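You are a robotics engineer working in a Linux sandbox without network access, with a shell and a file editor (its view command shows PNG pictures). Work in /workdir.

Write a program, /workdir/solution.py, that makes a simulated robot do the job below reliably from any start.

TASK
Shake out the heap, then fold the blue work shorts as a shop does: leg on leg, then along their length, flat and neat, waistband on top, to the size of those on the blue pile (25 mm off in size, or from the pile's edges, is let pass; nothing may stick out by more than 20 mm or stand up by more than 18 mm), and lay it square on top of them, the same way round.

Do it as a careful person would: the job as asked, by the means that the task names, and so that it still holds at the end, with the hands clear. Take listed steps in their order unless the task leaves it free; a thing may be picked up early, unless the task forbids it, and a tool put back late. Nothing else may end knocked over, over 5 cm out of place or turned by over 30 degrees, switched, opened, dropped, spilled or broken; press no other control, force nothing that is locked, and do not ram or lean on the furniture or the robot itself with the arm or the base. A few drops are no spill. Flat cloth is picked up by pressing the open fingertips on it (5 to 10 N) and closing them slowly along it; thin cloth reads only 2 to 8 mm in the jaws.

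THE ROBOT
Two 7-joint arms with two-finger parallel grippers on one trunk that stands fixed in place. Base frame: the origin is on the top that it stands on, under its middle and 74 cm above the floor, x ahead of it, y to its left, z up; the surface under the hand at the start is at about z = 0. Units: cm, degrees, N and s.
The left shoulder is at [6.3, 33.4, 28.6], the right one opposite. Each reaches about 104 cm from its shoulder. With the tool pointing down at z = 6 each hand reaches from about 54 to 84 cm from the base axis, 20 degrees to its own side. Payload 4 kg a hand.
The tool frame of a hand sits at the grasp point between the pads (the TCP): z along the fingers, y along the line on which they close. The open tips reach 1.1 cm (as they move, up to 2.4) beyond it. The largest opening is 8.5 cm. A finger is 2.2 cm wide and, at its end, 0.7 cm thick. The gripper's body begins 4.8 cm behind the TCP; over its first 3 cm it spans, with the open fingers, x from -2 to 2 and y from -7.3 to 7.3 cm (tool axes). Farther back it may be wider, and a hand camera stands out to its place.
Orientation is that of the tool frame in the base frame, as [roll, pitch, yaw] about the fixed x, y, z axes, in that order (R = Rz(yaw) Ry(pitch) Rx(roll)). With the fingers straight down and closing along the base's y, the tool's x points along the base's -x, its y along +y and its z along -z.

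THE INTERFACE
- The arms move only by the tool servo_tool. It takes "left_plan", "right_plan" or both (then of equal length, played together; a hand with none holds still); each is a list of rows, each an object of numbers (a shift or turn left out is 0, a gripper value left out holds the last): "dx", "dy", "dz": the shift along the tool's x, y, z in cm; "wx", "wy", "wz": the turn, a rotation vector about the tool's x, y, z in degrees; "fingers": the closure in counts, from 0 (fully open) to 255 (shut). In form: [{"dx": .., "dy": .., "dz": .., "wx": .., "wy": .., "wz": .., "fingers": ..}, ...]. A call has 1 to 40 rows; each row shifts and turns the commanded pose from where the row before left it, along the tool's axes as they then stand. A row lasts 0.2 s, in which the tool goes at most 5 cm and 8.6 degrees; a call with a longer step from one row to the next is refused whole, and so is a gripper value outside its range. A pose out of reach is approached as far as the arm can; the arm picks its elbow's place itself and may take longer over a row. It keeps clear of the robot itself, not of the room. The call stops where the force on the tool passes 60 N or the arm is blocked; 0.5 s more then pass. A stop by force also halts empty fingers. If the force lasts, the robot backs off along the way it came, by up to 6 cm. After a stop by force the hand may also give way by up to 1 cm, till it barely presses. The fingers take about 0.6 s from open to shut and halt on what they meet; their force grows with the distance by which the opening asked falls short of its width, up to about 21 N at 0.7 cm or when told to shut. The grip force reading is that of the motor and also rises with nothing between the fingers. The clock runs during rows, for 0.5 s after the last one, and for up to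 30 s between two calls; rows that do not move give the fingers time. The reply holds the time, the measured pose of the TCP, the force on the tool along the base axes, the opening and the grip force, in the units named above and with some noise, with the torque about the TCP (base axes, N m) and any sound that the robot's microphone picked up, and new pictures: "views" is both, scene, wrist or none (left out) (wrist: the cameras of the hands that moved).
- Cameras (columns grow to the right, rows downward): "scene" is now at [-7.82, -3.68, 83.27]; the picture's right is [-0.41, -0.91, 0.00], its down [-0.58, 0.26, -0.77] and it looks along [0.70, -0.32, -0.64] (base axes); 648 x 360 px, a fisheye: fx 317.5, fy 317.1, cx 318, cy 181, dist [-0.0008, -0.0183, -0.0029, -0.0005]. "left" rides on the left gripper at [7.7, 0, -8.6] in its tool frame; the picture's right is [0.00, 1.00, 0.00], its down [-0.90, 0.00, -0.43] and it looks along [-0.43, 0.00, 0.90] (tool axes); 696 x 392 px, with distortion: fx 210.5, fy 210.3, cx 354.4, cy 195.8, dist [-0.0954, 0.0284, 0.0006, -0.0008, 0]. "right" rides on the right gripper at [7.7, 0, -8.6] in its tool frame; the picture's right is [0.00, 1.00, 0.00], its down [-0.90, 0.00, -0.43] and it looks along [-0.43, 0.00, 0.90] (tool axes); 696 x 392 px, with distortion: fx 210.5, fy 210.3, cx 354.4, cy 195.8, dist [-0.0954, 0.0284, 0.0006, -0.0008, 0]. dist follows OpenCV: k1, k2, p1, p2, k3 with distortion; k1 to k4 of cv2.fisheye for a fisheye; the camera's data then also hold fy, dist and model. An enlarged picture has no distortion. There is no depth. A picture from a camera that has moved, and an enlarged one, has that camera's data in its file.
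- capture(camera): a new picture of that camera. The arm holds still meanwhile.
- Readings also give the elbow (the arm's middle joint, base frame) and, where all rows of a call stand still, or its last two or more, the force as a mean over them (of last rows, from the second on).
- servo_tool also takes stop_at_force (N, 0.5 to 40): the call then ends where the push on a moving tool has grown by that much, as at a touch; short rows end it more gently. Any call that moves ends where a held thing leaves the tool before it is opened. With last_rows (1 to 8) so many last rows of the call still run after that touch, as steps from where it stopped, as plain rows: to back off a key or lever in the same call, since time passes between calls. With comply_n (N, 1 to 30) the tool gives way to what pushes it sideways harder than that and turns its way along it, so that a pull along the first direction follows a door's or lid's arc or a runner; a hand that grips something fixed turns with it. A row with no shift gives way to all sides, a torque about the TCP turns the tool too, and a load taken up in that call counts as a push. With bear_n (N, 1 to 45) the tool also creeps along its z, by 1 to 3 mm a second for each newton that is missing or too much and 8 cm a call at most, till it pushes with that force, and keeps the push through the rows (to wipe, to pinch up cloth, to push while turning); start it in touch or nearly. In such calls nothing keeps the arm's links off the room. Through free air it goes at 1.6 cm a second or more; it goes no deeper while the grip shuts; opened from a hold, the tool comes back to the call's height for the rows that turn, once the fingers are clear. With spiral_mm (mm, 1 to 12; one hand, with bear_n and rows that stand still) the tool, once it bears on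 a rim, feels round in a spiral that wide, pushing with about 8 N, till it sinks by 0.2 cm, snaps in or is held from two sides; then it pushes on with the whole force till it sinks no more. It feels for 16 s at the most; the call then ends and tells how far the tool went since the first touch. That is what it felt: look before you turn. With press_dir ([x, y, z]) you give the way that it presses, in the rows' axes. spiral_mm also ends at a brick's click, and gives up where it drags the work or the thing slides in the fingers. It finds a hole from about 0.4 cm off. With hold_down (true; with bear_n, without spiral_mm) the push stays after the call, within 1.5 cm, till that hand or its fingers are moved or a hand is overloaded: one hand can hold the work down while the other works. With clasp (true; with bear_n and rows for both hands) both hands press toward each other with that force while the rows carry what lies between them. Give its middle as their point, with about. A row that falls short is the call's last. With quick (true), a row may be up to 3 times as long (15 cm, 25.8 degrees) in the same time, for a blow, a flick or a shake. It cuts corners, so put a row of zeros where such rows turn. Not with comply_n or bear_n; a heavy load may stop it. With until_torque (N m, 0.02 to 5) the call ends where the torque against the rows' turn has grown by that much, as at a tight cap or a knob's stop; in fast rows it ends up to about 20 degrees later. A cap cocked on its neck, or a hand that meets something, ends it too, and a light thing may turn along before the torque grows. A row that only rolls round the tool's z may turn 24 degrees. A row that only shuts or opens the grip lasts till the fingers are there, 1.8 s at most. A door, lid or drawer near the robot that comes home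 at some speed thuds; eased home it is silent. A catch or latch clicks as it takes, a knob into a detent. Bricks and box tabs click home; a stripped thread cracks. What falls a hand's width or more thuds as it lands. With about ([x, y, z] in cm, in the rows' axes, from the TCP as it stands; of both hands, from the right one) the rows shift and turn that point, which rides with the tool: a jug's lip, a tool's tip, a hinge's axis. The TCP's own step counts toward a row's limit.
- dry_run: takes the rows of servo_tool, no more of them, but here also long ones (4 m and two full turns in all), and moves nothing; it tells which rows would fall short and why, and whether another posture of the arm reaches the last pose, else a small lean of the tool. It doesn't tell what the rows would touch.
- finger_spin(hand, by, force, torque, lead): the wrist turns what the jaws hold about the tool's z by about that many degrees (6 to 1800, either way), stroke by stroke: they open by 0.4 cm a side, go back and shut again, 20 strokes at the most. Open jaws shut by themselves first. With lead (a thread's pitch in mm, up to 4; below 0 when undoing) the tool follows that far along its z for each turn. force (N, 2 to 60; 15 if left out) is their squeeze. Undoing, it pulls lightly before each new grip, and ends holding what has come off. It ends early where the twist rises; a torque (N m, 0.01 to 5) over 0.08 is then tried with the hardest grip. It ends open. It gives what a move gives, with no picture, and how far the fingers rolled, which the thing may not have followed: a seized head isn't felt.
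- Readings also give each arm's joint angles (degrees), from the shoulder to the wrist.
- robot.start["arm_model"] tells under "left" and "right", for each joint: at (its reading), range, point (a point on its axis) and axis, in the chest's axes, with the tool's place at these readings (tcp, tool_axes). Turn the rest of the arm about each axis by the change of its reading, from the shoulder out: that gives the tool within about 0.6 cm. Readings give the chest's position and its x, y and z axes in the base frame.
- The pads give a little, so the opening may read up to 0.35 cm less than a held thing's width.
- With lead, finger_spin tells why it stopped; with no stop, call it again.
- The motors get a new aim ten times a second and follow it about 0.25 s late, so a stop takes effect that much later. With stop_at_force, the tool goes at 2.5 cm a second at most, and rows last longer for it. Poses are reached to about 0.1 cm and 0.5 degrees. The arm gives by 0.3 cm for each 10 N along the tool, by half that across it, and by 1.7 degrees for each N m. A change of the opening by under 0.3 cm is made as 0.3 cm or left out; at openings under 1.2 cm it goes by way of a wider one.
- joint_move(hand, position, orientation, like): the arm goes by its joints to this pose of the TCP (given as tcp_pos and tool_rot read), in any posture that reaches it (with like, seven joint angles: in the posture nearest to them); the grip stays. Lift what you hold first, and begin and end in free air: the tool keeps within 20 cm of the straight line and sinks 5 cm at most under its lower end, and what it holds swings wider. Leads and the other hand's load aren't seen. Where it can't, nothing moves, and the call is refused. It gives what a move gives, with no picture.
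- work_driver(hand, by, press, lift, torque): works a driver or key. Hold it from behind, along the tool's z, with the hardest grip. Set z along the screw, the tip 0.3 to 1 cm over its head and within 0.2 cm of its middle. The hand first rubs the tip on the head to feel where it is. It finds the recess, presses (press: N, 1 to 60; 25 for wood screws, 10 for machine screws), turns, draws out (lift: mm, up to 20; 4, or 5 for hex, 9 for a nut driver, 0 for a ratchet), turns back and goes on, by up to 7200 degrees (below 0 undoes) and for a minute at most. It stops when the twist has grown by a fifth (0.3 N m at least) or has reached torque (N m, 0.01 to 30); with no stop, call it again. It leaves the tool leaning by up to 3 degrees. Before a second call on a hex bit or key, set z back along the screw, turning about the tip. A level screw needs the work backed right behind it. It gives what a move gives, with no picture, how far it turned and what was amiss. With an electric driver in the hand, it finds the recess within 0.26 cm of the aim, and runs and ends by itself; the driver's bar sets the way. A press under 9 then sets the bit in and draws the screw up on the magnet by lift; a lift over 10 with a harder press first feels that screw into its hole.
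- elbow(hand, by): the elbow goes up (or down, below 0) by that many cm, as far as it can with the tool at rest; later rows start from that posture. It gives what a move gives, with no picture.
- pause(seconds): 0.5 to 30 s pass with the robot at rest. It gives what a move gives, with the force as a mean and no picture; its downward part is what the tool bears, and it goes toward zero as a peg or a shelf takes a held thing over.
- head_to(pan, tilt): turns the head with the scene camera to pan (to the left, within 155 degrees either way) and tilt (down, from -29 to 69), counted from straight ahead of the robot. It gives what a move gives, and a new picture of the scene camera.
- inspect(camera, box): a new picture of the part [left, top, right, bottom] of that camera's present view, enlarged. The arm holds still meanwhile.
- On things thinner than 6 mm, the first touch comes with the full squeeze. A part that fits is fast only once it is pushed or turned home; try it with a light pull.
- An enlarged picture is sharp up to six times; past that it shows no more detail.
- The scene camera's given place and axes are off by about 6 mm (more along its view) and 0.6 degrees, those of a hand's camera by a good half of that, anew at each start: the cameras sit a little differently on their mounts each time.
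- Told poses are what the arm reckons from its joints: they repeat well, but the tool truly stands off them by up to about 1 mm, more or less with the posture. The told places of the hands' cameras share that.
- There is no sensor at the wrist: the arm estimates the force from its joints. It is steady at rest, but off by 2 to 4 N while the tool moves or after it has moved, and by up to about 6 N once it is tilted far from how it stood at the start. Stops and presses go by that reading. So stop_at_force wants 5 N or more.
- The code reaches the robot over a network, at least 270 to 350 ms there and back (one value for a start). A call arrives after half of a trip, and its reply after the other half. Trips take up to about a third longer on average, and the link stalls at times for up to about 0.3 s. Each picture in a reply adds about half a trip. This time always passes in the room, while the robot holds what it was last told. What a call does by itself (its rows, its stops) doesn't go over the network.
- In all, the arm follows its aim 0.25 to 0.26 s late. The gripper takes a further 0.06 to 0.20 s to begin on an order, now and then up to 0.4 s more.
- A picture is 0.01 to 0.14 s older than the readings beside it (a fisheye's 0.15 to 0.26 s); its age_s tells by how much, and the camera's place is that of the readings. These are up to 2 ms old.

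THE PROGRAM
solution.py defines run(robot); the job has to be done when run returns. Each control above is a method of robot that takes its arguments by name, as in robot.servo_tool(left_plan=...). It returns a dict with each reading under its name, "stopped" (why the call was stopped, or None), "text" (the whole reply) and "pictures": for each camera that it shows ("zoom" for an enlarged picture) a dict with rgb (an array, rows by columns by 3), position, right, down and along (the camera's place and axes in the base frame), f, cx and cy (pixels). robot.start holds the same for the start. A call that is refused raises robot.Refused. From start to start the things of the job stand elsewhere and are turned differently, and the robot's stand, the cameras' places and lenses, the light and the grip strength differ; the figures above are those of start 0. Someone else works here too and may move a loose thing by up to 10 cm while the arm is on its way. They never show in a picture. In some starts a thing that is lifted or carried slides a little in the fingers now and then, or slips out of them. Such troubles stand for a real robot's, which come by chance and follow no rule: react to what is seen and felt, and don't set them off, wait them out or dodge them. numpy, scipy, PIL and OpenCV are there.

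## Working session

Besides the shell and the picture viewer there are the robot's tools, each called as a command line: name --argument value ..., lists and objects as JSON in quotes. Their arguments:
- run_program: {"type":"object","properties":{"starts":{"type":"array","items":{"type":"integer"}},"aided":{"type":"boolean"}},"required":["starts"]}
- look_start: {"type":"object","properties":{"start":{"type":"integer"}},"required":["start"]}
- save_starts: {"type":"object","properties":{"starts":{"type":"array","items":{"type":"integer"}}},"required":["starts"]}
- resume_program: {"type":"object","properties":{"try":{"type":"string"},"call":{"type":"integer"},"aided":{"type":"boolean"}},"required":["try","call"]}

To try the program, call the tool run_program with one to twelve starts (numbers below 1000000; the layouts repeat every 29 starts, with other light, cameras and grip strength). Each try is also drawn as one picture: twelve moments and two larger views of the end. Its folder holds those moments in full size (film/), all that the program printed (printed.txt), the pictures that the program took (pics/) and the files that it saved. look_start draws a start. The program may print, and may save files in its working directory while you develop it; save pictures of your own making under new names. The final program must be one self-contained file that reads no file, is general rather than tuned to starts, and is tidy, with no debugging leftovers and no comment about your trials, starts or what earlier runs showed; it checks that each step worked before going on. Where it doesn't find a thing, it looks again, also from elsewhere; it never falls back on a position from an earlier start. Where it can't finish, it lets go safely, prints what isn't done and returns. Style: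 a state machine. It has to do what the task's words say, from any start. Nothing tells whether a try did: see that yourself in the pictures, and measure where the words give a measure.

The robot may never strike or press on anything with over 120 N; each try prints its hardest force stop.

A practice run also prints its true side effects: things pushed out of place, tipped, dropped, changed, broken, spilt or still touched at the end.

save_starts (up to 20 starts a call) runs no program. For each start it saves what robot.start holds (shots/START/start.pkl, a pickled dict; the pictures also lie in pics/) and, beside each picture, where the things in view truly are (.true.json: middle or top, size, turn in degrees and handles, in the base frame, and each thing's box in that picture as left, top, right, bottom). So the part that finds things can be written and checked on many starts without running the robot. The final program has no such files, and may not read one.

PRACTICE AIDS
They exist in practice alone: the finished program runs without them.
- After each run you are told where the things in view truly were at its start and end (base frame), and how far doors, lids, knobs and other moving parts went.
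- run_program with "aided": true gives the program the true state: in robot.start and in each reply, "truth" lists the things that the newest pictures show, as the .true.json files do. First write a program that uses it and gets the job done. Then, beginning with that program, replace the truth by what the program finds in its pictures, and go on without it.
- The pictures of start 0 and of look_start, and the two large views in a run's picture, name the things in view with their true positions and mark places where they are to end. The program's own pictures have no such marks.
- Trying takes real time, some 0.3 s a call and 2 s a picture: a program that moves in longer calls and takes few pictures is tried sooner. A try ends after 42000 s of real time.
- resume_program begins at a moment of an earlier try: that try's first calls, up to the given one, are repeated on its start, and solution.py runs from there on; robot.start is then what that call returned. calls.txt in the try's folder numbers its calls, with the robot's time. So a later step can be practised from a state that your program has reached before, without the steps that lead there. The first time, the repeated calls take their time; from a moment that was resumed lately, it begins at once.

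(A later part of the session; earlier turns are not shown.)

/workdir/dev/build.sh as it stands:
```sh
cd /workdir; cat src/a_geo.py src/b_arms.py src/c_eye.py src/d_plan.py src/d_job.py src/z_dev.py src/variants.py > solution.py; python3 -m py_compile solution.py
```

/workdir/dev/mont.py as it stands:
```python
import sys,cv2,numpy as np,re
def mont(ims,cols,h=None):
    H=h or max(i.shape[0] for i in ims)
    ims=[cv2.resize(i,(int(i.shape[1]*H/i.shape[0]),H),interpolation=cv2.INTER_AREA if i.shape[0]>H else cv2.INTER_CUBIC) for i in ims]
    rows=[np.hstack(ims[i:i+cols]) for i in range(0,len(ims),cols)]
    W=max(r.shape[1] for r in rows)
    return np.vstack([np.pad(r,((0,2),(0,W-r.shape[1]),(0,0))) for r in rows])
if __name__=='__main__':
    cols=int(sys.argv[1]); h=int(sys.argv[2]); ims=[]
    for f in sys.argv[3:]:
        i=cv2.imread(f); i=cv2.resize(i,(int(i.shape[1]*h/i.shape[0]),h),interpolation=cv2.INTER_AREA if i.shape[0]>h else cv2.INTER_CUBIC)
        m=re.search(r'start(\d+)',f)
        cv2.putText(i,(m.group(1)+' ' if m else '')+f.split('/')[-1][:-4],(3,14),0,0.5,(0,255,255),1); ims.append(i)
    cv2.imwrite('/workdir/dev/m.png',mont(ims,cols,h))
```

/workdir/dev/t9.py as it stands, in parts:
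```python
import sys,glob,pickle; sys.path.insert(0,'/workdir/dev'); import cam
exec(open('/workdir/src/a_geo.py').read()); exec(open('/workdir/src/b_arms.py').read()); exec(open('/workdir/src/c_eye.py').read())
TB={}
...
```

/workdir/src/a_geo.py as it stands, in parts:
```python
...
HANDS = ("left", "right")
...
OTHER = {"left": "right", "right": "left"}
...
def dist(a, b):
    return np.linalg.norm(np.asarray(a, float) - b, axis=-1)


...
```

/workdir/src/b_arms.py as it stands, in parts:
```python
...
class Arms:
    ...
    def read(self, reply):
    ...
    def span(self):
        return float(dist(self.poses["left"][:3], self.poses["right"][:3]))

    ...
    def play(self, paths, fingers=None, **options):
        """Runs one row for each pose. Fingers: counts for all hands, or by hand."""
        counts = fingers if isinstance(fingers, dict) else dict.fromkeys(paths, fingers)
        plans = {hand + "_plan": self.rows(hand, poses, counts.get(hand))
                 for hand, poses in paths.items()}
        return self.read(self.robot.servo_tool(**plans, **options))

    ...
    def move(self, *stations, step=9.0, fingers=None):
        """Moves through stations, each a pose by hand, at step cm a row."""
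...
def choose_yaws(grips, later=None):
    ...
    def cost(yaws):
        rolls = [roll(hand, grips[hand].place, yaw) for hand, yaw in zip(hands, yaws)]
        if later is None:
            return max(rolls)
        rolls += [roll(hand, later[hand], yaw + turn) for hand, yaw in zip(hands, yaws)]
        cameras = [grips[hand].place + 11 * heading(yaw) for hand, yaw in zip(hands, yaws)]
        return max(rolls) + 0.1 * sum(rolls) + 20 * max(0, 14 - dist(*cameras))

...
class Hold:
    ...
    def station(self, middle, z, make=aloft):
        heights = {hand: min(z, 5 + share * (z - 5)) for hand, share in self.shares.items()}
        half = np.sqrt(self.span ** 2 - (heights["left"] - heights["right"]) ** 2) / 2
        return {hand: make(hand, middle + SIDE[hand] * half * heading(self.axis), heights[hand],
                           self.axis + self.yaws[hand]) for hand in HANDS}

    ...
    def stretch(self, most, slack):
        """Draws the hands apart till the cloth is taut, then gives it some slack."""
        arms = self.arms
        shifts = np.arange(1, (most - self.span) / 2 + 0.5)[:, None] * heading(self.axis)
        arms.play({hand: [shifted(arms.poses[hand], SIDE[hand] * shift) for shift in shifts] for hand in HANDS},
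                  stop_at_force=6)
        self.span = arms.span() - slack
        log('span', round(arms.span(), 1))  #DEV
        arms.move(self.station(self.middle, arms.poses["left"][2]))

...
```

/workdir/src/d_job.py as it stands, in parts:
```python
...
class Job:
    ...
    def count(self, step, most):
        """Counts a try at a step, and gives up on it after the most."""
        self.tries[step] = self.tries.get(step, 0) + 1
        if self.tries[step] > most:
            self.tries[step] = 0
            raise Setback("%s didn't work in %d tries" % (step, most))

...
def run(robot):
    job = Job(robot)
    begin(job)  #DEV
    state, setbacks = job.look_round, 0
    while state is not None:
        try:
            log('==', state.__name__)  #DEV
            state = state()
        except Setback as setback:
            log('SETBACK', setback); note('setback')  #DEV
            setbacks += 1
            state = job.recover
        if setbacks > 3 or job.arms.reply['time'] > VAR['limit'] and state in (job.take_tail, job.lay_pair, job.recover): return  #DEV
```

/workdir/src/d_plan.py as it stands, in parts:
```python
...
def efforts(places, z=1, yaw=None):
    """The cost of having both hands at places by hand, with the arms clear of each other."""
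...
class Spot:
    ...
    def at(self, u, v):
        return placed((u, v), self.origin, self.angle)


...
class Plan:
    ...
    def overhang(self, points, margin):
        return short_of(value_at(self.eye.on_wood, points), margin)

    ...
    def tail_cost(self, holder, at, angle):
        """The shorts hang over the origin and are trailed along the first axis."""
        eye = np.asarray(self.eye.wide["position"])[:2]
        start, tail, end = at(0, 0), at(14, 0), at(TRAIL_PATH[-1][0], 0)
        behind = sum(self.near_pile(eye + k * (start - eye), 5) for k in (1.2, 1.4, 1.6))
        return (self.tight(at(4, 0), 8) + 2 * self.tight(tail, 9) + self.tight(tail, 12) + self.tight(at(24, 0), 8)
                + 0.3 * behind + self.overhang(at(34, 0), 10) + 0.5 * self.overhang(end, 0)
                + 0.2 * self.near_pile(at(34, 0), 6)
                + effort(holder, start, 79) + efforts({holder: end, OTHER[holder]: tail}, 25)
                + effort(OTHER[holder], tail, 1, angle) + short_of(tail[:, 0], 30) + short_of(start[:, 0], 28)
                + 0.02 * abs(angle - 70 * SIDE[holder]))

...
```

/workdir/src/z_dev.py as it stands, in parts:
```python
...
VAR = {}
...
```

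View /workdir/dev/m.png

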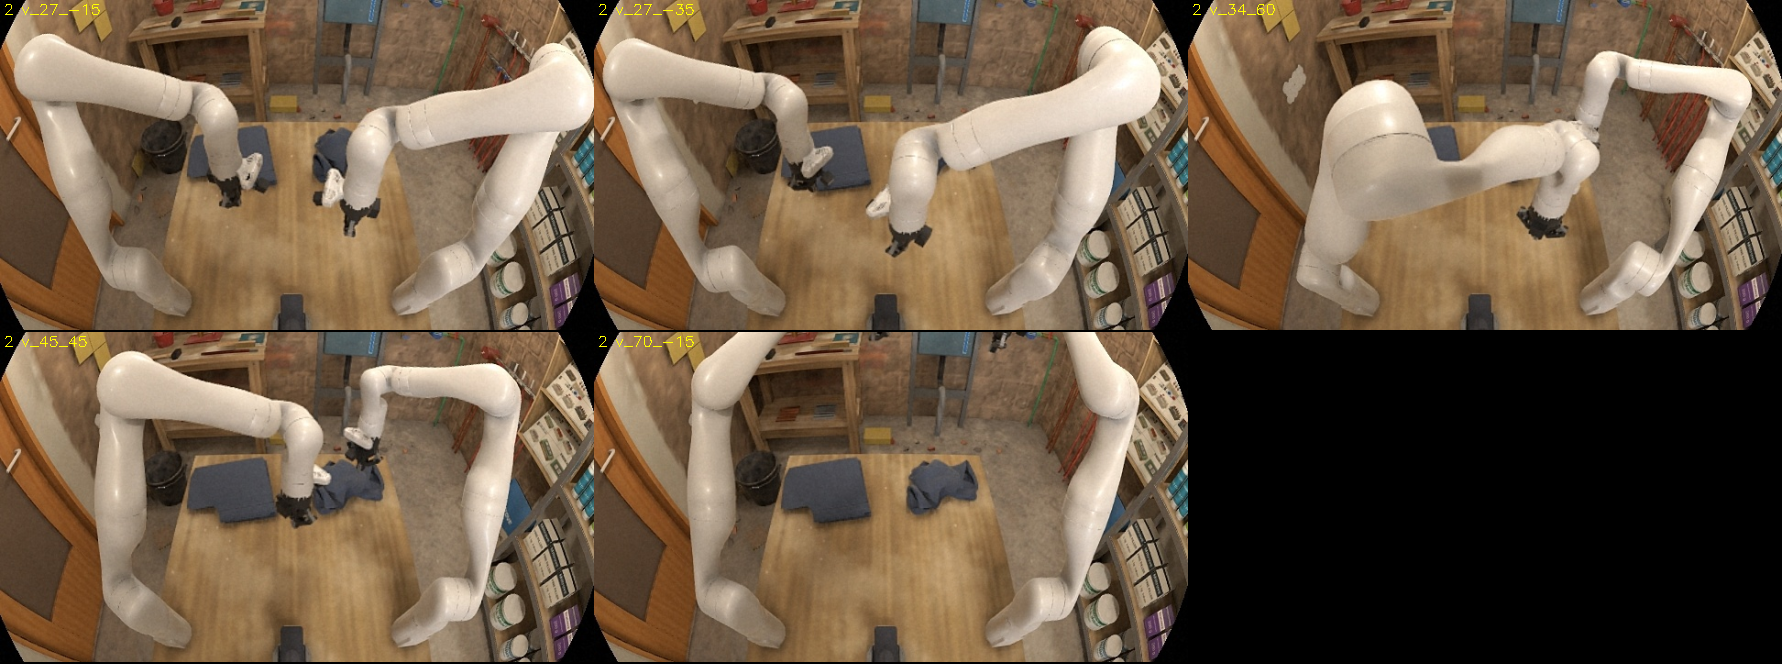

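```bash
cd /workdir; cat > dev/ed.py <<'E'
J='/workdir/src/d_job.py'; B='/workdir/src/b_arms.py'; P='/workdir/src/d_plan.py'; Z='/workdir/src/z_dev.py'; C='/workdir/src/c_eye.py'; A='/workdir/src/a_geo.py'
def sub(f,a,b,n=1):
    s=open(f).read(); assert s.count(a)>=1,(f,a); open(f,'w').write(s.replace(a,b) if n==0 else s.replace(a,b,n))
def cut(f,a,b,new):
    s=open(f).read(); i=s.index(a); j=s.index(b,i); open(f,'w').write(s[:i]+new+s[j:])
E
python3 - <<'E'
exec(open('/workdir/dev/ed.py').read())
sub(B,"20 * max(0, 14 - dist(*cameras))","30 * max(0, 6 - dist(*cameras))")
cut(B,"        shifts = np.arange(1, (most","        self.span = arms.span() - slack",'''        z = arms.poses["left"][2]
        stations = []
        for self.span in np.arange(self.span + 2, most + 1, 2):
            stations.append(self.station(self.middle, z))
        arms.play({hand: [station[hand] for station in stations] for hand in HANDS}, stop_at_force=6)
''')
sub(B,'arms.move(self.station(self.middle, arms.poses["left"][2]))','arms.move(self.station(self.middle, z))')
sub(P,"0.5 * self.overhang(end, 0)","0.1 * self.overhang(end, 0)")
sub(P,"self.overhang(at(34, 0), 10)","self.overhang(at(30, 0), 10)")
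sub(P,"efforts({holder: end, OTHER[holder]: tail}, 25)","efforts({holder: end, OTHER[holder]: tail}, 30)")
E
sh dev/build.sh; for s in 1 2 4 13 14 24 0 19 ; do python3 dev/mock.py $s & done; wait
```

```text
0 plan right ([29.0, -18.0], 80.0, 1.9) ([30.0, 4.0], -70.0, 1.2) ([71.0, -22.0], 20.0, 0.0) ([32.0, -21.0], 65.0, 2.1) ([26.0, -16.0], 20.0, 5.3)

13 plan left ([29.0, -26.0], 40.0, 2.6) ([40.0, -3.0], -50.0, 2.3) ([65.0, 2.0], 50.0, 4.8) ([23.0, -3.0], -10.0, 5.1) ([17.0, -14.0], -25.0, 0.8)
  MOCK strain 0.0 gap 0.9 roll 49 ['release', 'lay_open', 'run'] [24. 13.  4.] [ 18. -18.   4.]
  MOCK strain 0.0 gap 0.9 roll 46 ['move', 'withdraw', 'lay_open'] [40. 56. 28.] [ 40. -56.  28.]

14 plan left ([29.0, -18.0], 80.0, 1.9) ([38.0, -2.0], -40.0, 1.9) ([68.0, 0.0], 45.0, 1.2) ([26.0, -2.0], -5.0, 3.0) ([20.0, -14.0], -25.0, 0.4)

19 plan right ([29.0, -12.0], 70.0, 1.2) ([29.0, 26.0], -80.0, 3.0) ([70.0, 21.0], -25.0, 1.6) ([29.0, 3.0], 50.0, 9.1) ([42.0, -9.0], 45.0, 0.1)
  MOCK strain 0.0 gap -5.1 roll 146 ['move', 'carry', 'lay_on_pile'] [ 4. 51. 39.] [18. 33. 39.]
  MOCK strain 0.0 gap -5.1 roll 146 ['shake', 'lay_on_pile', 'run'] [ 4. 51. 39.] [18. 33. 39.]
  MOCK strain 0.0 gap -4.3 roll 146 ['move', 'lay', 'lay_on_pile'] [30. 74.  7.] [44. 55.  7.]
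  MOCK strain 0.0 gap 1.0 roll 32 ['move', 'pat_flat', 'run'] [21. 65. 12.] [35. 50. 12.]
  MOCK strain 0.0 gap 1.0 roll 32 ['move', 'pat_flat', 'run'] [21. 52. 12.] [36. 35. 16.]
  MOCK strain 0.0 gap 1.8 roll 32 ['move', 'pat_flat', 'run'] [14. 59. 16.] [29. 42. 13.]
  MOCK strain 0.0 gap 1.7 roll 34 ['move', 'withdraw', 'pat_flat'] [40. 56. 28.] [ 40. -56.  28.]

24 plan left ([29.0, -26.0], 80.0, 2.1) ([36.0, -3.0], -40.0, 2.0) ([68.0, -3.0], 35.0, 1.8) ([28.0, 9.0], -25.0, 2.8) ([20.0, -14.0], -25.0, 0.5)

1 plan left ([29.0, -26.0], 40.0, 2.6) ([38.0, -4.0], -50.0, 2.5) ([65.0, 2.0], 50.0, 4.2) ([24.0, 9.0], -30.0, 3.1) ([16.0, -14.0], -25.0, 1.0)

2 plan left ([29.0, -12.0], 80.0, 1.5) ([35.0, -2.0], -40.0, 2.0) ([65.0, -8.0], 15.0, 1.2) ([26.0, 9.0], -35.0, 2.8) ([20.0, -12.0], -35.0, 0.5)

4 plan left ([29.0, -22.0], 30.0, 2.9) ([41.0, -6.0], -40.0, 2.1) ([66.0, 0.0], 50.0, 1.6) ([30.0, -6.0], -10.0, 3.9) ([23.0, -15.0], -30.0, 0.4)
  MOCK strain 0.0 gap 1.8 roll 89 ['move', 'reach', 'pinch'] [ 41. -11.   3.] [ 87. -18.  12.]
  MOCK strain 0.3 gap 10.9 roll 140 ['move', 'lay', 'lay_open'] [34. 10.  4.] [ 29. -22.   4.]
  MOCK strain 0.0 gap 9.9 roll 144 ['release', 'lay_open', 'run'] [31. 11.  4.] [ 26. -21.   4.]
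  MOCK strain 0.0 gap 9.9 roll 144 ['move', 'withdraw', 'lay_open'] [40. 56. 28.] [ 40. -56.  28.]
```

```bash
cd /workdir; python3 - <<'E'
exec(open('/workdir/dev/ed.py').read())
sub(J,"job.recover): return  #DEV","job.recover) or job.arms.reply['time'] > VAR['limit'] + 45 and state == job.lay_open: return  #DEV")
E
sh dev/build.sh
```

```text
(no output)
```

run_program --starts '[1,2,4,5,13,14,16,18,23,24,0,19]' --aided true

```text
start 1: the program ran to its end; ended at 208 s after 66 calls; force stops 0; side effects: work shorts is still touched; picture: runs/037_start1/film.png
truly, at the start (base frame, cm): blue work shorts middle [51.6, -17.5, 3.2], its own corners (two of the hem, then the upper outer ends) [[47.2, -13.1, 0.1], [48.0, -24.2, 0.1], [45.5, -25.6, 2.6], [43.0, -12.3, 0.5]], the middle of its top edge [49.8, -25.9, 4.5], 20% lying open; folded blue work shorts middle [50.1, 20.1, 2.4], turned 105.0 degrees; folded blue work shorts middle [52.0, 19.7, 0.8], turned 102.0 degrees
truly, at the end (base frame, cm): blue work shorts middle [51.9, -5.1, 1.6], its own corners (two of the hem, then the upper outer ends) [[78.7, -10.8, -16.4], [43.1, 17.4, 10.4], [28.0, -5.9, 0.1], [53.9, -27.1, 0.2]], the middle of its top edge [45.2, -12.8, 0.2], 56% lying open; folded blue work shorts middle [50.1, 20.1, 2.4], turned 105.0 degrees; folded blue work shorts middle [52.0, 19.7, 0.8], turned 102.0 degrees

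start 2: the program ran to its end; ended at 206 s after 65 calls; force stops 0; side effects: work shorts is still touched; picture: runs/037_start2/film.png
truly, at the start (base frame, cm): blue work shorts middle [60.0, -19.2, 3.2], its own corners (two of the hem, then the upper outer ends) [[54.3, -16.6, 0.1], [58.9, -26.7, 0.1], [57.1, -28.9, 2.6], [50.1, -17.3, 0.5]], the middle of its top edge [61.2, -27.7, 4.5], 19% lying open; folded blue work shorts middle [57.2, 22.9, 2.4], turned 102.0 degrees; folded blue work shorts middle [58.9, 22.6, 0.8], turned 100.0 degrees
truly, at the end (base frame, cm): blue work shorts middle [43.2, 5.1, 5.7], its own corners (two of the hem, then the upper outer ends) [[68.7, 7.1, 0.1], [34.3, -18.5, 1.8], [28.5, -5.9, 14.1], [50.5, 22.0, 3.8]], the middle of its top edge [38.6, 8.6, 6.4], 37% lying open; folded blue work shorts middle [57.2, 22.9, 2.4], turned 102.0 degrees; folded blue work shorts middle [58.9, 22.6, 0.8], turned 100.0 degrees

start 4: the program ran to its end; ended at 215 s after 68 calls; force stops 0; side effects: work shorts is still touched; picture: runs/037_start4/film.png
truly, at the start (base frame, cm): blue work shorts middle [67.2, -17.1, 3.2], its own corners (two of the hem, then the upper outer ends) [[61.6, -14.3, 0.1], [65.9, -24.6, 0.1], [64.1, -26.7, 2.6], [57.3, -15.0, 0.5]], the middle of its top edge [68.3, -25.6, 4.5], 19% lying open; folded blue work shorts middle [53.0, 17.5, 2.4], turned 92.0 degrees; folded blue work shorts middle [54.9, 17.8, 0.8], turned 89.0 degrees
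truly, at the end (base frame, cm): blue work shorts middle [67.3, -4.7, 8.2], its own corners (two of the hem, then the upper outer ends) [[51.4, -21.3, 1.5], [76.9, 6.2, 29.3], [56.4, -7.2, 2.6], [54.0, -11.3, 1.0]], the middle of its top edge [53.9, -4.2, 1.8], 21% lying open; folded blue work shorts middle [54.9, 17.8, 0.8], turned 89.0 degrees; folded blue work shorts middle [53.0, 17.5, 2.4], turned 92.0 degrees

start 5: the program ran to its end; ended at 276 s after 94 calls; force stops 0; side effects: none; picture: runs/037_start5/film.png
truly, at the start (base frame, cm): blue work shorts middle [69.7, -20.3, 3.2], its own corners (two of the hem, then the upper outer ends) [[65.5, -15.7, 0.1], [65.7, -26.8, 0.1], [63.2, -28.1, 2.6], [61.3, -14.7, 0.5]], the middle of its top edge [67.5, -28.7, 4.5], 20% lying open; folded blue work shorts middle [62.6, 22.6, 2.4], turned 81.0 degrees; folded blue work shorts middle [64.2, 21.6, 0.8], turned 78.0 degrees
truly, at the end (base frame, cm): blue work shorts middle [60.0, 16.1, 4.1], its own corners (two of the hem, then the upper outer ends) [[42.6, 16.7, 1.1], [60.4, 36.0, 4.8], [49.5, 26.8, 3.4], [45.6, 20.3, 4.7]], the middle of its top edge [46.1, 8.2, 5.1], 35% lying open

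start 13: the program ran to its end; ended at 202 s after 61 calls; force stops 0; side effects: work shorts is still touched; picture: runs/037_start13/film.png
truly, at the start (base frame, cm): blue work shorts middle [53.5, -19.4, 3.2], its own corners (two of the hem, then the upper outer ends) [[49.5, -14.6, 0.1], [49.3, -25.8, 0.1], [46.7, -27.0, 2.6], [45.4, -13.5, 0.5]], the middle of its top edge [51.0, -27.7, 4.5], 19% lying open; folded blue work shorts middle [46.0, 19.9, 2.4], turned 86.0 degrees; folded blue work shorts middle [48.0, 19.5, 0.8], turned 84.0 degrees
truly, at the end (base frame, cm): blue work shorts middle [39.0, -4.3, 1.5], its own corners (two of the hem, then the upper outer ends) [[61.1, -30.4, 0.3], [59.9, 22.2, 3.5], [29.8, 9.7, 0.1], [20.8, -22.2, 0.1]], the middle of its top edge [28.6, -5.3, 0.4], 74% lying open; folded blue work shorts middle [46.0, 19.9, 2.4], turned 86.0 degrees; folded blue work shorts middle [48.0, 19.5, 0.8], turned 84.0 degrees

start 14: the program ran to its end; ended at 323 s after 109 calls; force stops 0; side effects: none; picture: runs/037_start14/film.png
truly, at the start (base frame, cm): blue work shorts middle [66.6, -17.3, 3.2], its own corners (two of the hem, then the upper outer ends) [[63.2, -12.0, 0.1], [61.7, -23.0, 0.1], [59.0, -24.0, 2.6], [59.2, -10.4, 0.5]], the middle of its top edge [63.2, -25.1, 4.5], 20% lying open; folded blue work shorts middle [54.0, 23.3, 2.4], turned 102.0 degrees; folded blue work shorts middle [55.6, 23.0, 0.8], turned 100.0 degrees
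truly, at the end (base frame, cm): blue work shorts middle [55.3, 20.9, 4.2], its own corners (two of the hem, then the upper outer ends) [[44.6, 32.7, 3.5], [47.9, 37.2, 3.9], [39.8, 24.9, 4.2], [39.9, 21.5, 4.0]], the middle of its top edge [42.8, 6.8, 6.0], 32% lying open

start 16: the program ran to its end; ended at 266 s after 85 calls; force stops 0; side effects: none; picture: runs/037_start16/film.png
truly, at the start (base frame, cm): blue work shorts middle [66.1, -17.6, 3.2], its own corners (two of the hem, then the upper outer ends) [[61.2, -13.7, 0.1], [63.3, -24.7, 0.1], [61.0, -26.4, 2.6], [57.0, -13.4, 0.5]], the middle of its top edge [65.3, -26.2, 4.5], 20% lying open; folded blue work shorts middle [56.6, 23.0, 2.4], turned 95.0 degrees; folded blue work shorts middle [58.5, 23.1, 0.8], turned 92.0 degrees
truly, at the end (base frame, cm): blue work shorts middle [58.2, 21.5, 4.4], its own corners (two of the hem, then the upper outer ends) [[53.7, 35.5, 3.3], [49.4, 36.0, 4.7], [42.1, 25.0, 4.2], [45.1, 26.1, 4.6]], the middle of its top edge [42.9, 6.7, 4.3], 32% lying open

start 18: the program ran to its end; ended at 236 s after 76 calls; force stops 0; side effects: none; picture: runs/037_start18/film.png
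truly, at the start (base frame, cm): blue work shorts middle [66.4, -20.9, 3.2], its own corners (two of the hem, then the upper outer ends) [[62.2, -16.3, 0.1], [62.4, -27.4, 0.1], [59.9, -28.7, 2.6], [58.0, -15.3, 0.5]], the middle of its top edge [64.2, -29.2, 4.5], 19% lying open; folded blue work shorts middle [55.3, 19.8, 2.4], turned 98.0 degrees; folded blue work shorts middle [57.1, 19.7, 0.8], turned 95.0 degrees
truly, at the end (base frame, cm): blue work shorts middle [54.5, 14.3, 4.4], its own corners (two of the hem, then the upper outer ends) [[38.6, 7.0, 0.2], [67.3, 38.9, 1.1], [38.8, 5.2, 3.3], [45.1, 9.0, 5.3]], the middle of its top edge [51.7, -3.5, 0.1], 33% lying open

start 23: the program ran to its end; ended at 210 s after 69 calls; force stops 0; side effects: work shorts is still touched; picture: runs/037_start23/film.png
truly, at the start (base frame, cm): blue work shorts middle [65.7, -17.6, 3.2], its own corners (two of the hem, then the upper outer ends) [[60.3, -14.5, 0.1], [64.1, -25.0, 0.1], [62.1, -27.0, 2.6], [56.1, -14.9, 0.5]], the middle of its top edge [66.3, -26.2, 4.5], 20% lying open; folded blue work shorts middle [55.4, 20.5, 2.4], turned 103.0 degrees; folded blue work shorts middle [57.1, 20.3, 0.8], turned 100.0 degrees
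truly, at the end (base frame, cm): blue work shorts middle [64.8, -10.7, 2.2], its own corners (two of the hem, then the upper outer ends) [[56.3, 7.3, 7.6], [80.3, -39.9, 0.4], [45.7, -18.5, 1.0], [55.8, 13.0, 4.5]], the middle of its top edge [50.8, -3.3, 1.2], 47% lying open; folded blue work shorts middle [57.1, 20.3, 0.8], turned 100.0 degrees; folded blue work shorts middle [55.4, 20.5, 2.4], turned 103.0 degrees

start 24: the program ran to its end; ended at 258 s after 85 calls; force stops 0; side effects: none; picture: runs/037_start24/film.png
truly, at the start (base frame, cm): blue work shorts middle [61.5, -19.3, 3.2], its own corners (two of the hem, then the upper outer ends) [[56.7, -15.3, 0.1], [58.6, -26.3, 0.1], [56.3, -27.9, 2.6], [52.4, -14.9, 0.4]], the middle of its top edge [60.6, -27.8, 4.5], 20% lying open; folded blue work shorts middle [52.5, 22.5, 2.4], turned 108.0 degrees; folded blue work shorts middle [54.7, 22.1, 0.8], turned 106.0 degrees
truly, at the end (base frame, cm): blue work shorts middle [54.2, 21.3, 4.1], its own corners (two of the hem, then the upper outer ends) [[46.0, 34.2, 3.4], [42.2, 34.1, 5.0], [38.4, 22.5, 3.9], [39.1, 23.1, 5.4]], the middle of its top edge [42.1, 5.5, 5.7], 31% lying open

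start 0: the program ran to its end; ended at 221 s after 73 calls; force stops 0; side effects: work shorts is still touched; picture: runs/037_start0/film.png
truly, at the start (base frame, cm): blue work shorts middle [46.5, -47.0, 3.2], its own corners (two of the hem, then the upper outer ends) [[45.5, -40.8, 0.1], [39.6, -50.2, 0.1], [36.8, -49.9, 2.6], [42.6, -37.7, 0.5]], the middle of its top edge [40.1, -52.7, 4.5], 19% lying open; folded blue work shorts middle [67.9, -14.3, 2.4], turned 57.0 degrees; folded blue work shorts middle [69.0, -15.6, 0.8], turned 54.0 degrees
truly, at the end (base frame, cm): blue work shorts middle [45.4, 15.1, 10.7], its own corners (two of the hem, then the upper outer ends) [[50.6, 25.8, 32.6], [35.6, -4.7, 0.2], [49.9, 1.0, 1.1], [50.0, 13.6, 7.4]], the middle of its top edge [61.6, 16.4, 0.1], 30% lying open; folded blue work shorts middle [67.9, -14.3, 2.4], turned 57.0 degrees; folded blue work shorts middle [69.0, -15.6, 0.8], turned 54.0 degrees

start 19: the program ran to its end; ended at 217 s after 73 calls; force stops 0; side effects: work shorts is still touched; picture: runs/037_start19/film.png
truly, at the start (base frame, cm): blue work shorts middle [63.7, 39.5, 3.2], its own corners (two of the hem, then the upper outer ends) [[57.6, 38.1, 0.1], [67.5, 33.0, 0.1], [67.4, 30.1, 2.6], [54.7, 34.9, 0.5]], the middle of its top edge [69.9, 33.6, 4.5], 20% lying open; folded blue work shorts middle [28.7, 59.5, 2.4], turned 135.0 degrees; folded blue work shorts middle [30.0, 61.0, 0.8], turned 132.0 degrees
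truly, at the end (base frame, cm): blue work shorts middle [41.6, 27.0, 3.4], its own corners (two of the hem, then the upper outer ends) [[34.6, 4.0, 1.9], [46.0, 39.4, 2.3], [49.1, 46.1, 0.5], [40.2, 16.6, 0.1]], the middle of its top edge [51.7, 27.1, 0.2], 27% lying open; folded blue work shorts middle [28.7, 59.5, 2.4], turned 135.0 degrees; folded blue work shorts middle [30.0, 61.0, 0.8], turned 132.0 degrees
```

```bash
cd /workdir; python3 dev/brief.py 037; python3 dev/mont.py 6 320 $(for s in 5 14 16 18 24; do ls runs/037_start$s/*_open.jpg | tail -1; ls runs/037_start$s/*_hhang.jpg | tail -1; ls runs/037_start$s/*_halved.jpg | tail -1; ls runs/037_start$s/*_fhang.jpg runs/037_start$s/*_placed.jpg runs/037_start$s/*_final.jpg; done)
```

```text
## 0 L62.3@59 r:W0+10/0.65 trueL59 | L65.0@87 l:H0+2/0.8 trueL60 | s57.0 | apex@118 l:H0+3/0.68 r:H1+5/0.59 | pair 22.49043536204752 [ 71.  -22.5] 20.0 0.027633657850895464 | s57.2 | apex@134 l:H0+3/0.65 r:H1+5/0.59 | L68.0@148 r:H1+6/0.59 trueL62 | s56.4 | apex@176 l:H0+3/0.71 r:H1+5/0.48 | pair 22.106956860845663 [ 71.  -22.5] 20.0 0.027633657850895464 | s56.8 | apex@192 l:H0+3/0.68 r:H1+5/0.48 | L62.5@205 l:H0+3/0.68 trueL62 | SHORT 9.8 time: 218.1 | left_tcp_pos: [48.02, 26.02, 37.94] | left_tool_rot | SHORT 8.6 time: 219.2 | left_tcp_pos: [48.02, 26.02, 37.95] | left_tool_rot | SHORT 8.0 time: 220.2 | left_tcp_pos: [48.02, 26.03, 37.94] | left_tool_rot | SHORT 7.5 time: 221.2 | left_tcp_pos: [48.02, 26.03, 37.94] | left_tool_rot | SETBACK an arm can't get where it should
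## 1 L57.1@52 r:W1+10/0.54 trueL60 | L65.6@81 l:H1+2/0.65 trueL68 | s57.9 | apex@113 l:H1+2/0.48 r:H0+4/0.71 | SHORT 11.4 time: 119.8 | left_tcp_pos: [43.33, -14.27, 13.93] | left_tool_r | SETBACK a move was stopped: stopped in row 2 (left hand): the arm was block | L60.5@135 r:H0+4/0.71 trueL58 | L60.0@163 l:H1+2/0.88 trueL62 | s57.2 | apex@196 l:H1+2/0.85 r:H0+3/0.41
## 2 L61.0@54 r:W0+12/0.43 trueL62 | L68.6@85 l:H0+1/0.32 trueL69 | s58.0 | apex@119 l:H0+1/0.32 r:H1+2/0.49 | s41.8 | apex@147 l:H0+1/0.32 r:W1+3/0.49 | s58.0 | pair@176 l:H0+1/0.32 r:H1+1/0.43 | whang@197 l:W1+9/0.35 r:W0+2/0.65 | SHORT 19.4 time: 202.4 | left_tcp_pos: [49.5, 20.7, 14.02] | left_tool_rot: | SHORT 19.3 time: 203.4 | left_tcp_pos: [49.57, 20.82, 13.98] | left_tool_ro | SHORT 19.3 time: 204.5 | left_tcp_pos: [48.24, 21.89, 11.77] | left_tool_ro | SHORT 19.2 time: 205.5 | left_tcp_pos: [47.62, 22.41, 10.65] | left_tool_ro | SETBACK an arm can't get where it should
## 4 L53.8@53 l:W1+2/0.68 trueL53 | L60.0@79 r:H1+3/0.93 trueL56 | s53.8 | apex@113 l:H0+3/0.35 r:H1+3/0.88 | s41.5 | apex@144 l:H0+3/0.35 r:W1+3/0.53 | SHORT 18.4 time: 150.8 | left_tcp_pos: [47.93, -12.0, 13.99] | left_tool_ro | SHORT 18.2 time: 152.7 | left_tcp_pos: [47.79, -12.21, 13.99] | left_tool_r | SHORT 18.2 time: 153.9 | left_tcp_pos: [47.79, -12.2, 13.99] | left_tool_ro | SHORT 18.2 time: 155.0 | left_tcp_pos: [47.79, -12.2, 13.99] | left_tool_ro | SETBACK an arm can't get where it should | L58.5@167 r:W1+3/0.53 trueL62 | L60.8@197 l:H1+4/0.55 trueL62
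## 5 L56.7@52 r:W1+8/0.48 trueL59 | L62.7@78 l:H1+3/0.44 trueL65 | s57.8 | apex@110 l:H1+3/0.4 r:H0+1/0.4 | s57.7 | apex@136 l:H1+3/0.4 r:W1+4/0.32 | s57.9 | pair@159 l:H1+3/0.4 r:H0+2/0.68 | whang@181 l:W0+2/1.0 r:W1+3/0.64 | open@194 open0.82 top4.6 | hhang@219 l:W0+17/0.52 r:H0+25/0.36 | halved@228 open0.49 top3.3 | fhang@246 l:H1+18/0.4 r:W1+28/0.72 | FINAL placed own [[-8.8,18.8],[13.6,4.9],[2.6,13.4],[-4.4,16.5],[-15.9,13.7]] z [1.1,4.8,3.8,4.8] top 6.3 quad [[13,-11.7],[13.5,5.2],[-17.5,13.7],[-15.6,-12.5]] | FINAL final own [[-8.7,18.7],[13.6,4.9],[2.5,13.8],[-4.6,16.5],[-16.4,13.7]] z [1.1,4.8,3.4,4.7] top 6.1 quad [[13,-11.8],[13.6,5.1],[-18,13.7],[-15.4,-12.9]]
## 13 L55.9@53 r:W1+8/0.55 trueL60 | L66.5@85 l:H1+2/0.7 trueL67 | s57.8 | pair@121 l:H1+2/0.44 r:H0+4/0.52 | whang@139 l:W0+6/0.22 r:W1+2/0.37 | open@152 open0.81 top5.9 | whang@173 l:W0+5/0.37 r:W1+3/0.81 | open@185 open0.76 top5.0 | SETBACK the waistband doesn't lie straight
## 14 L52.7@48 l:W1+3/0.68 trueL56 | L64.0@73 r:H1+1/0.36 trueL67 | s57.7 | apex@101 l:H0+2/0.84 r:H1+1/0.36 | pair 17.50089283436705 [71.  -7.5] 40.0 0.6121130075323239 | s57.8 | apex@117 l:H0+2/0.84 r:H1+1/0.36 | s43.1 | apex@142 l:W0+3/0.52 r:H1+1/0.32 | s57.9 | apex@168 l:W0+3/0.52 r:H0+3/0.8 | s58.0 | pair@198 l:H1+1/0.6 r:H0+3/0.8 | whang@221 l:W0+3/0.48 r:W1+2/0.4 | open@233 open0.85 top7.7 | hhang@263 l:W1+17/0.52 r:H0+24/0.44 | halved@273 open0.51 top3.2 | fhang@290 l:H1+17/0.48 r:W1+28/0.68 | FINAL placed own [[11.5,7.5],[15,3.5],[4.7,13.5],[1.4,14.2],[-13.4,14.3]] z [3.6,3.7,4.9,4.5] top 6.9 quad [[-15.5,-11.5],[14,-12.2],[15.1,4.7],[-13.6,14.3]] | FINAL final own [[11.5,7.5],[15.3,3.4],[4.7,13.7],[1.4,14.3],[-13.6,14.2]] z [3.5,3.9,4.2,4] top 6.2 quad [[-15.7,-11.5],[12.9,-13.5],[15.2,4.6],[-14.1,14.3]]
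## 16 L61.7@55 r:W0+11/0.59 trueL60 | L65.2@83 l:H0+2/0.69 trueL61 | s55.8 | apex@115 l:H0+3/0.63 r:W0+3/0.43 | s58.0 | pair@145 l:H0+3/0.59 r:H1+1/0.36 | whang@161 l:W1+3/0.96 r:W0+2/0.49 | open@172 open0.86 top5.5 | hhang@203 l:W0+18/0.76 r:H0+23/0.33 | halved@212 open0.48 top6.2 | fhang@232 l:H0+16/0.69 r:W1+27/0.49 | FINAL placed own [[12.9,2.4],[13.9,6.5],[3.5,14.4],[4.3,11.7],[-14.5,14.8]] z [3.3,4.8,4.5,4.8] top 8.7 quad [[-15.6,-9.9],[12.7,-12.6],[15.2,6.2],[-14.7,14.8]] | FINAL final own [[13.3,2.4],[14,6.6],[3.5,14.6],[4.4,11.5],[-14.8,14.9]] z [3.3,4.7,4.2,4.6] top 8.5 quad [[-15.6,-10.6],[12.6,-12.9],[15.3,6.1],[-14.8,14.9]]
## 18 L54.4@51 r:W1+7/0.48 trueL59 | L65.3@79 l:H1+3/0.52 trueL64 | s57.7 | pair@112 l:H1+4/0.52 r:H0+3/0.36 | whang@133 l:W0+2/0.64 r:W1+1/0.52 | open@144 open0.77 top4.4 | hhang@175 l:W0+17/0.52 r:H0+25/0.28 | halved@185 open0.52 top4.2 | fhang@202 l:H1+3/0.36 r:W1+22/0.52 | FINAL placed own [[-10.5,17.9],[18.2,-14],[-12,17.6],[-9.2,11],[-21.8,5.7]] z [0.2,1.1,3.6,5.6] top 10.4 quad [[18.3,-14.1],[17.7,-5.7],[-11.1,18.8],[-22.2,3.8]] | FINAL final own [[-10.5,17.9],[18.3,-14],[-12.3,17.9],[-9.2,11.2],[-22.3,6]] z [0.2,1.1,3.3,5.3] top 10.3 quad [[18.4,-14],[17.7,-5.6],[-11,19],[-22.9,5.5]]
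## 19 L58.3@67 l:W0+14/0.43 trueL63 | L64.0@93 r:H0+2/0.37 trueL68 | s57.9 | apex@125 l:H1+2/0.78 r:H0+2/0.37 | s41.1 | apex@148 l:W1+3/0.53 r:H0+2/0.31 | s54.5 | apex@176 l:H1+9/0.68 r:H0+2/0.31 | SHORT 14.1 time: 181.8 | left_tcp_pos: [81.35, 44.46, 12.37] | left_tool_ro | SHORT 14.1 time: 183.0 | left_tcp_pos: [81.38, 44.4, 12.35] | left_tool_rot | SHORT 14.1 time: 184.1 | left_tcp_pos: [81.38, 44.4, 12.36] | left_tool_rot | SHORT 14.1 time: 185.2 | left_tcp_pos: [81.38, 44.4, 12.36] | left_tool_rot | SETBACK an arm can't get where it should | L56.2@197 l:H1+9/0.68 trueL53
## 23 L53.5@49 l:W1+2/0.83 trueL51 | L60.0@77 r:H1+7/0.95 trueL57 | s49.1 | apex@107 l:W1+4/0.77 r:H1+8/0.92 | s46.2 | apex@136 l:W1+4/0.77 r:W0+15/0.32 | pair 15.20279579551077 [71. -9.] 40.0 1.1975805148634848 | s46.7 | apex@150 l:W1+4/0.77 r:W0+15/0.32 | L62.8@164 r:H1+19/0.32 trueL52 | s48.1 | apex@195 l:W1+3/0.8 r:H1+17/0.32
## 24 L60.2@53 r:W0+11/0.67 trueL60 | L64.5@81 l:H0+3/0.65 trueL63 | s56.3 | apex@113 l:H0+4/0.41 r:W0+3/0.48 | s58.0 | pair@139 l:H0+3/0.36 r:H1+2/0.24 | whang@161 l:W1+3/0.48 r:W0+3/0.65 | open@172 open0.9 top4.7 | hhang@198 l:W1+17/0.91 r:H0+24/0.36 | halved@207 open0.48 top4.1 | fhang@223 l:H0+18/0.65 r:W1+28/0.6 | FINAL placed own [[13,3.1],[14.1,6.7],[4.1,13.4],[4.5,12.8],[-13.2,15.4]] z [3.4,5.1,4.5,6.1] top 7.2 quad [[-15,-11.3],[13.4,-12.4],[14.8,6],[-13.5,15.2]] | FINAL final own [[13.1,3.1],[14.2,6.7],[4.2,13.8],[4.6,13],[-13.1,15.3]] z [3.4,5,3.9,5.4] top 6.5 quad [[-15.2,-11.8],[11.8,-14.2],[14.9,6.1],[-13.4,15.2]]
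```

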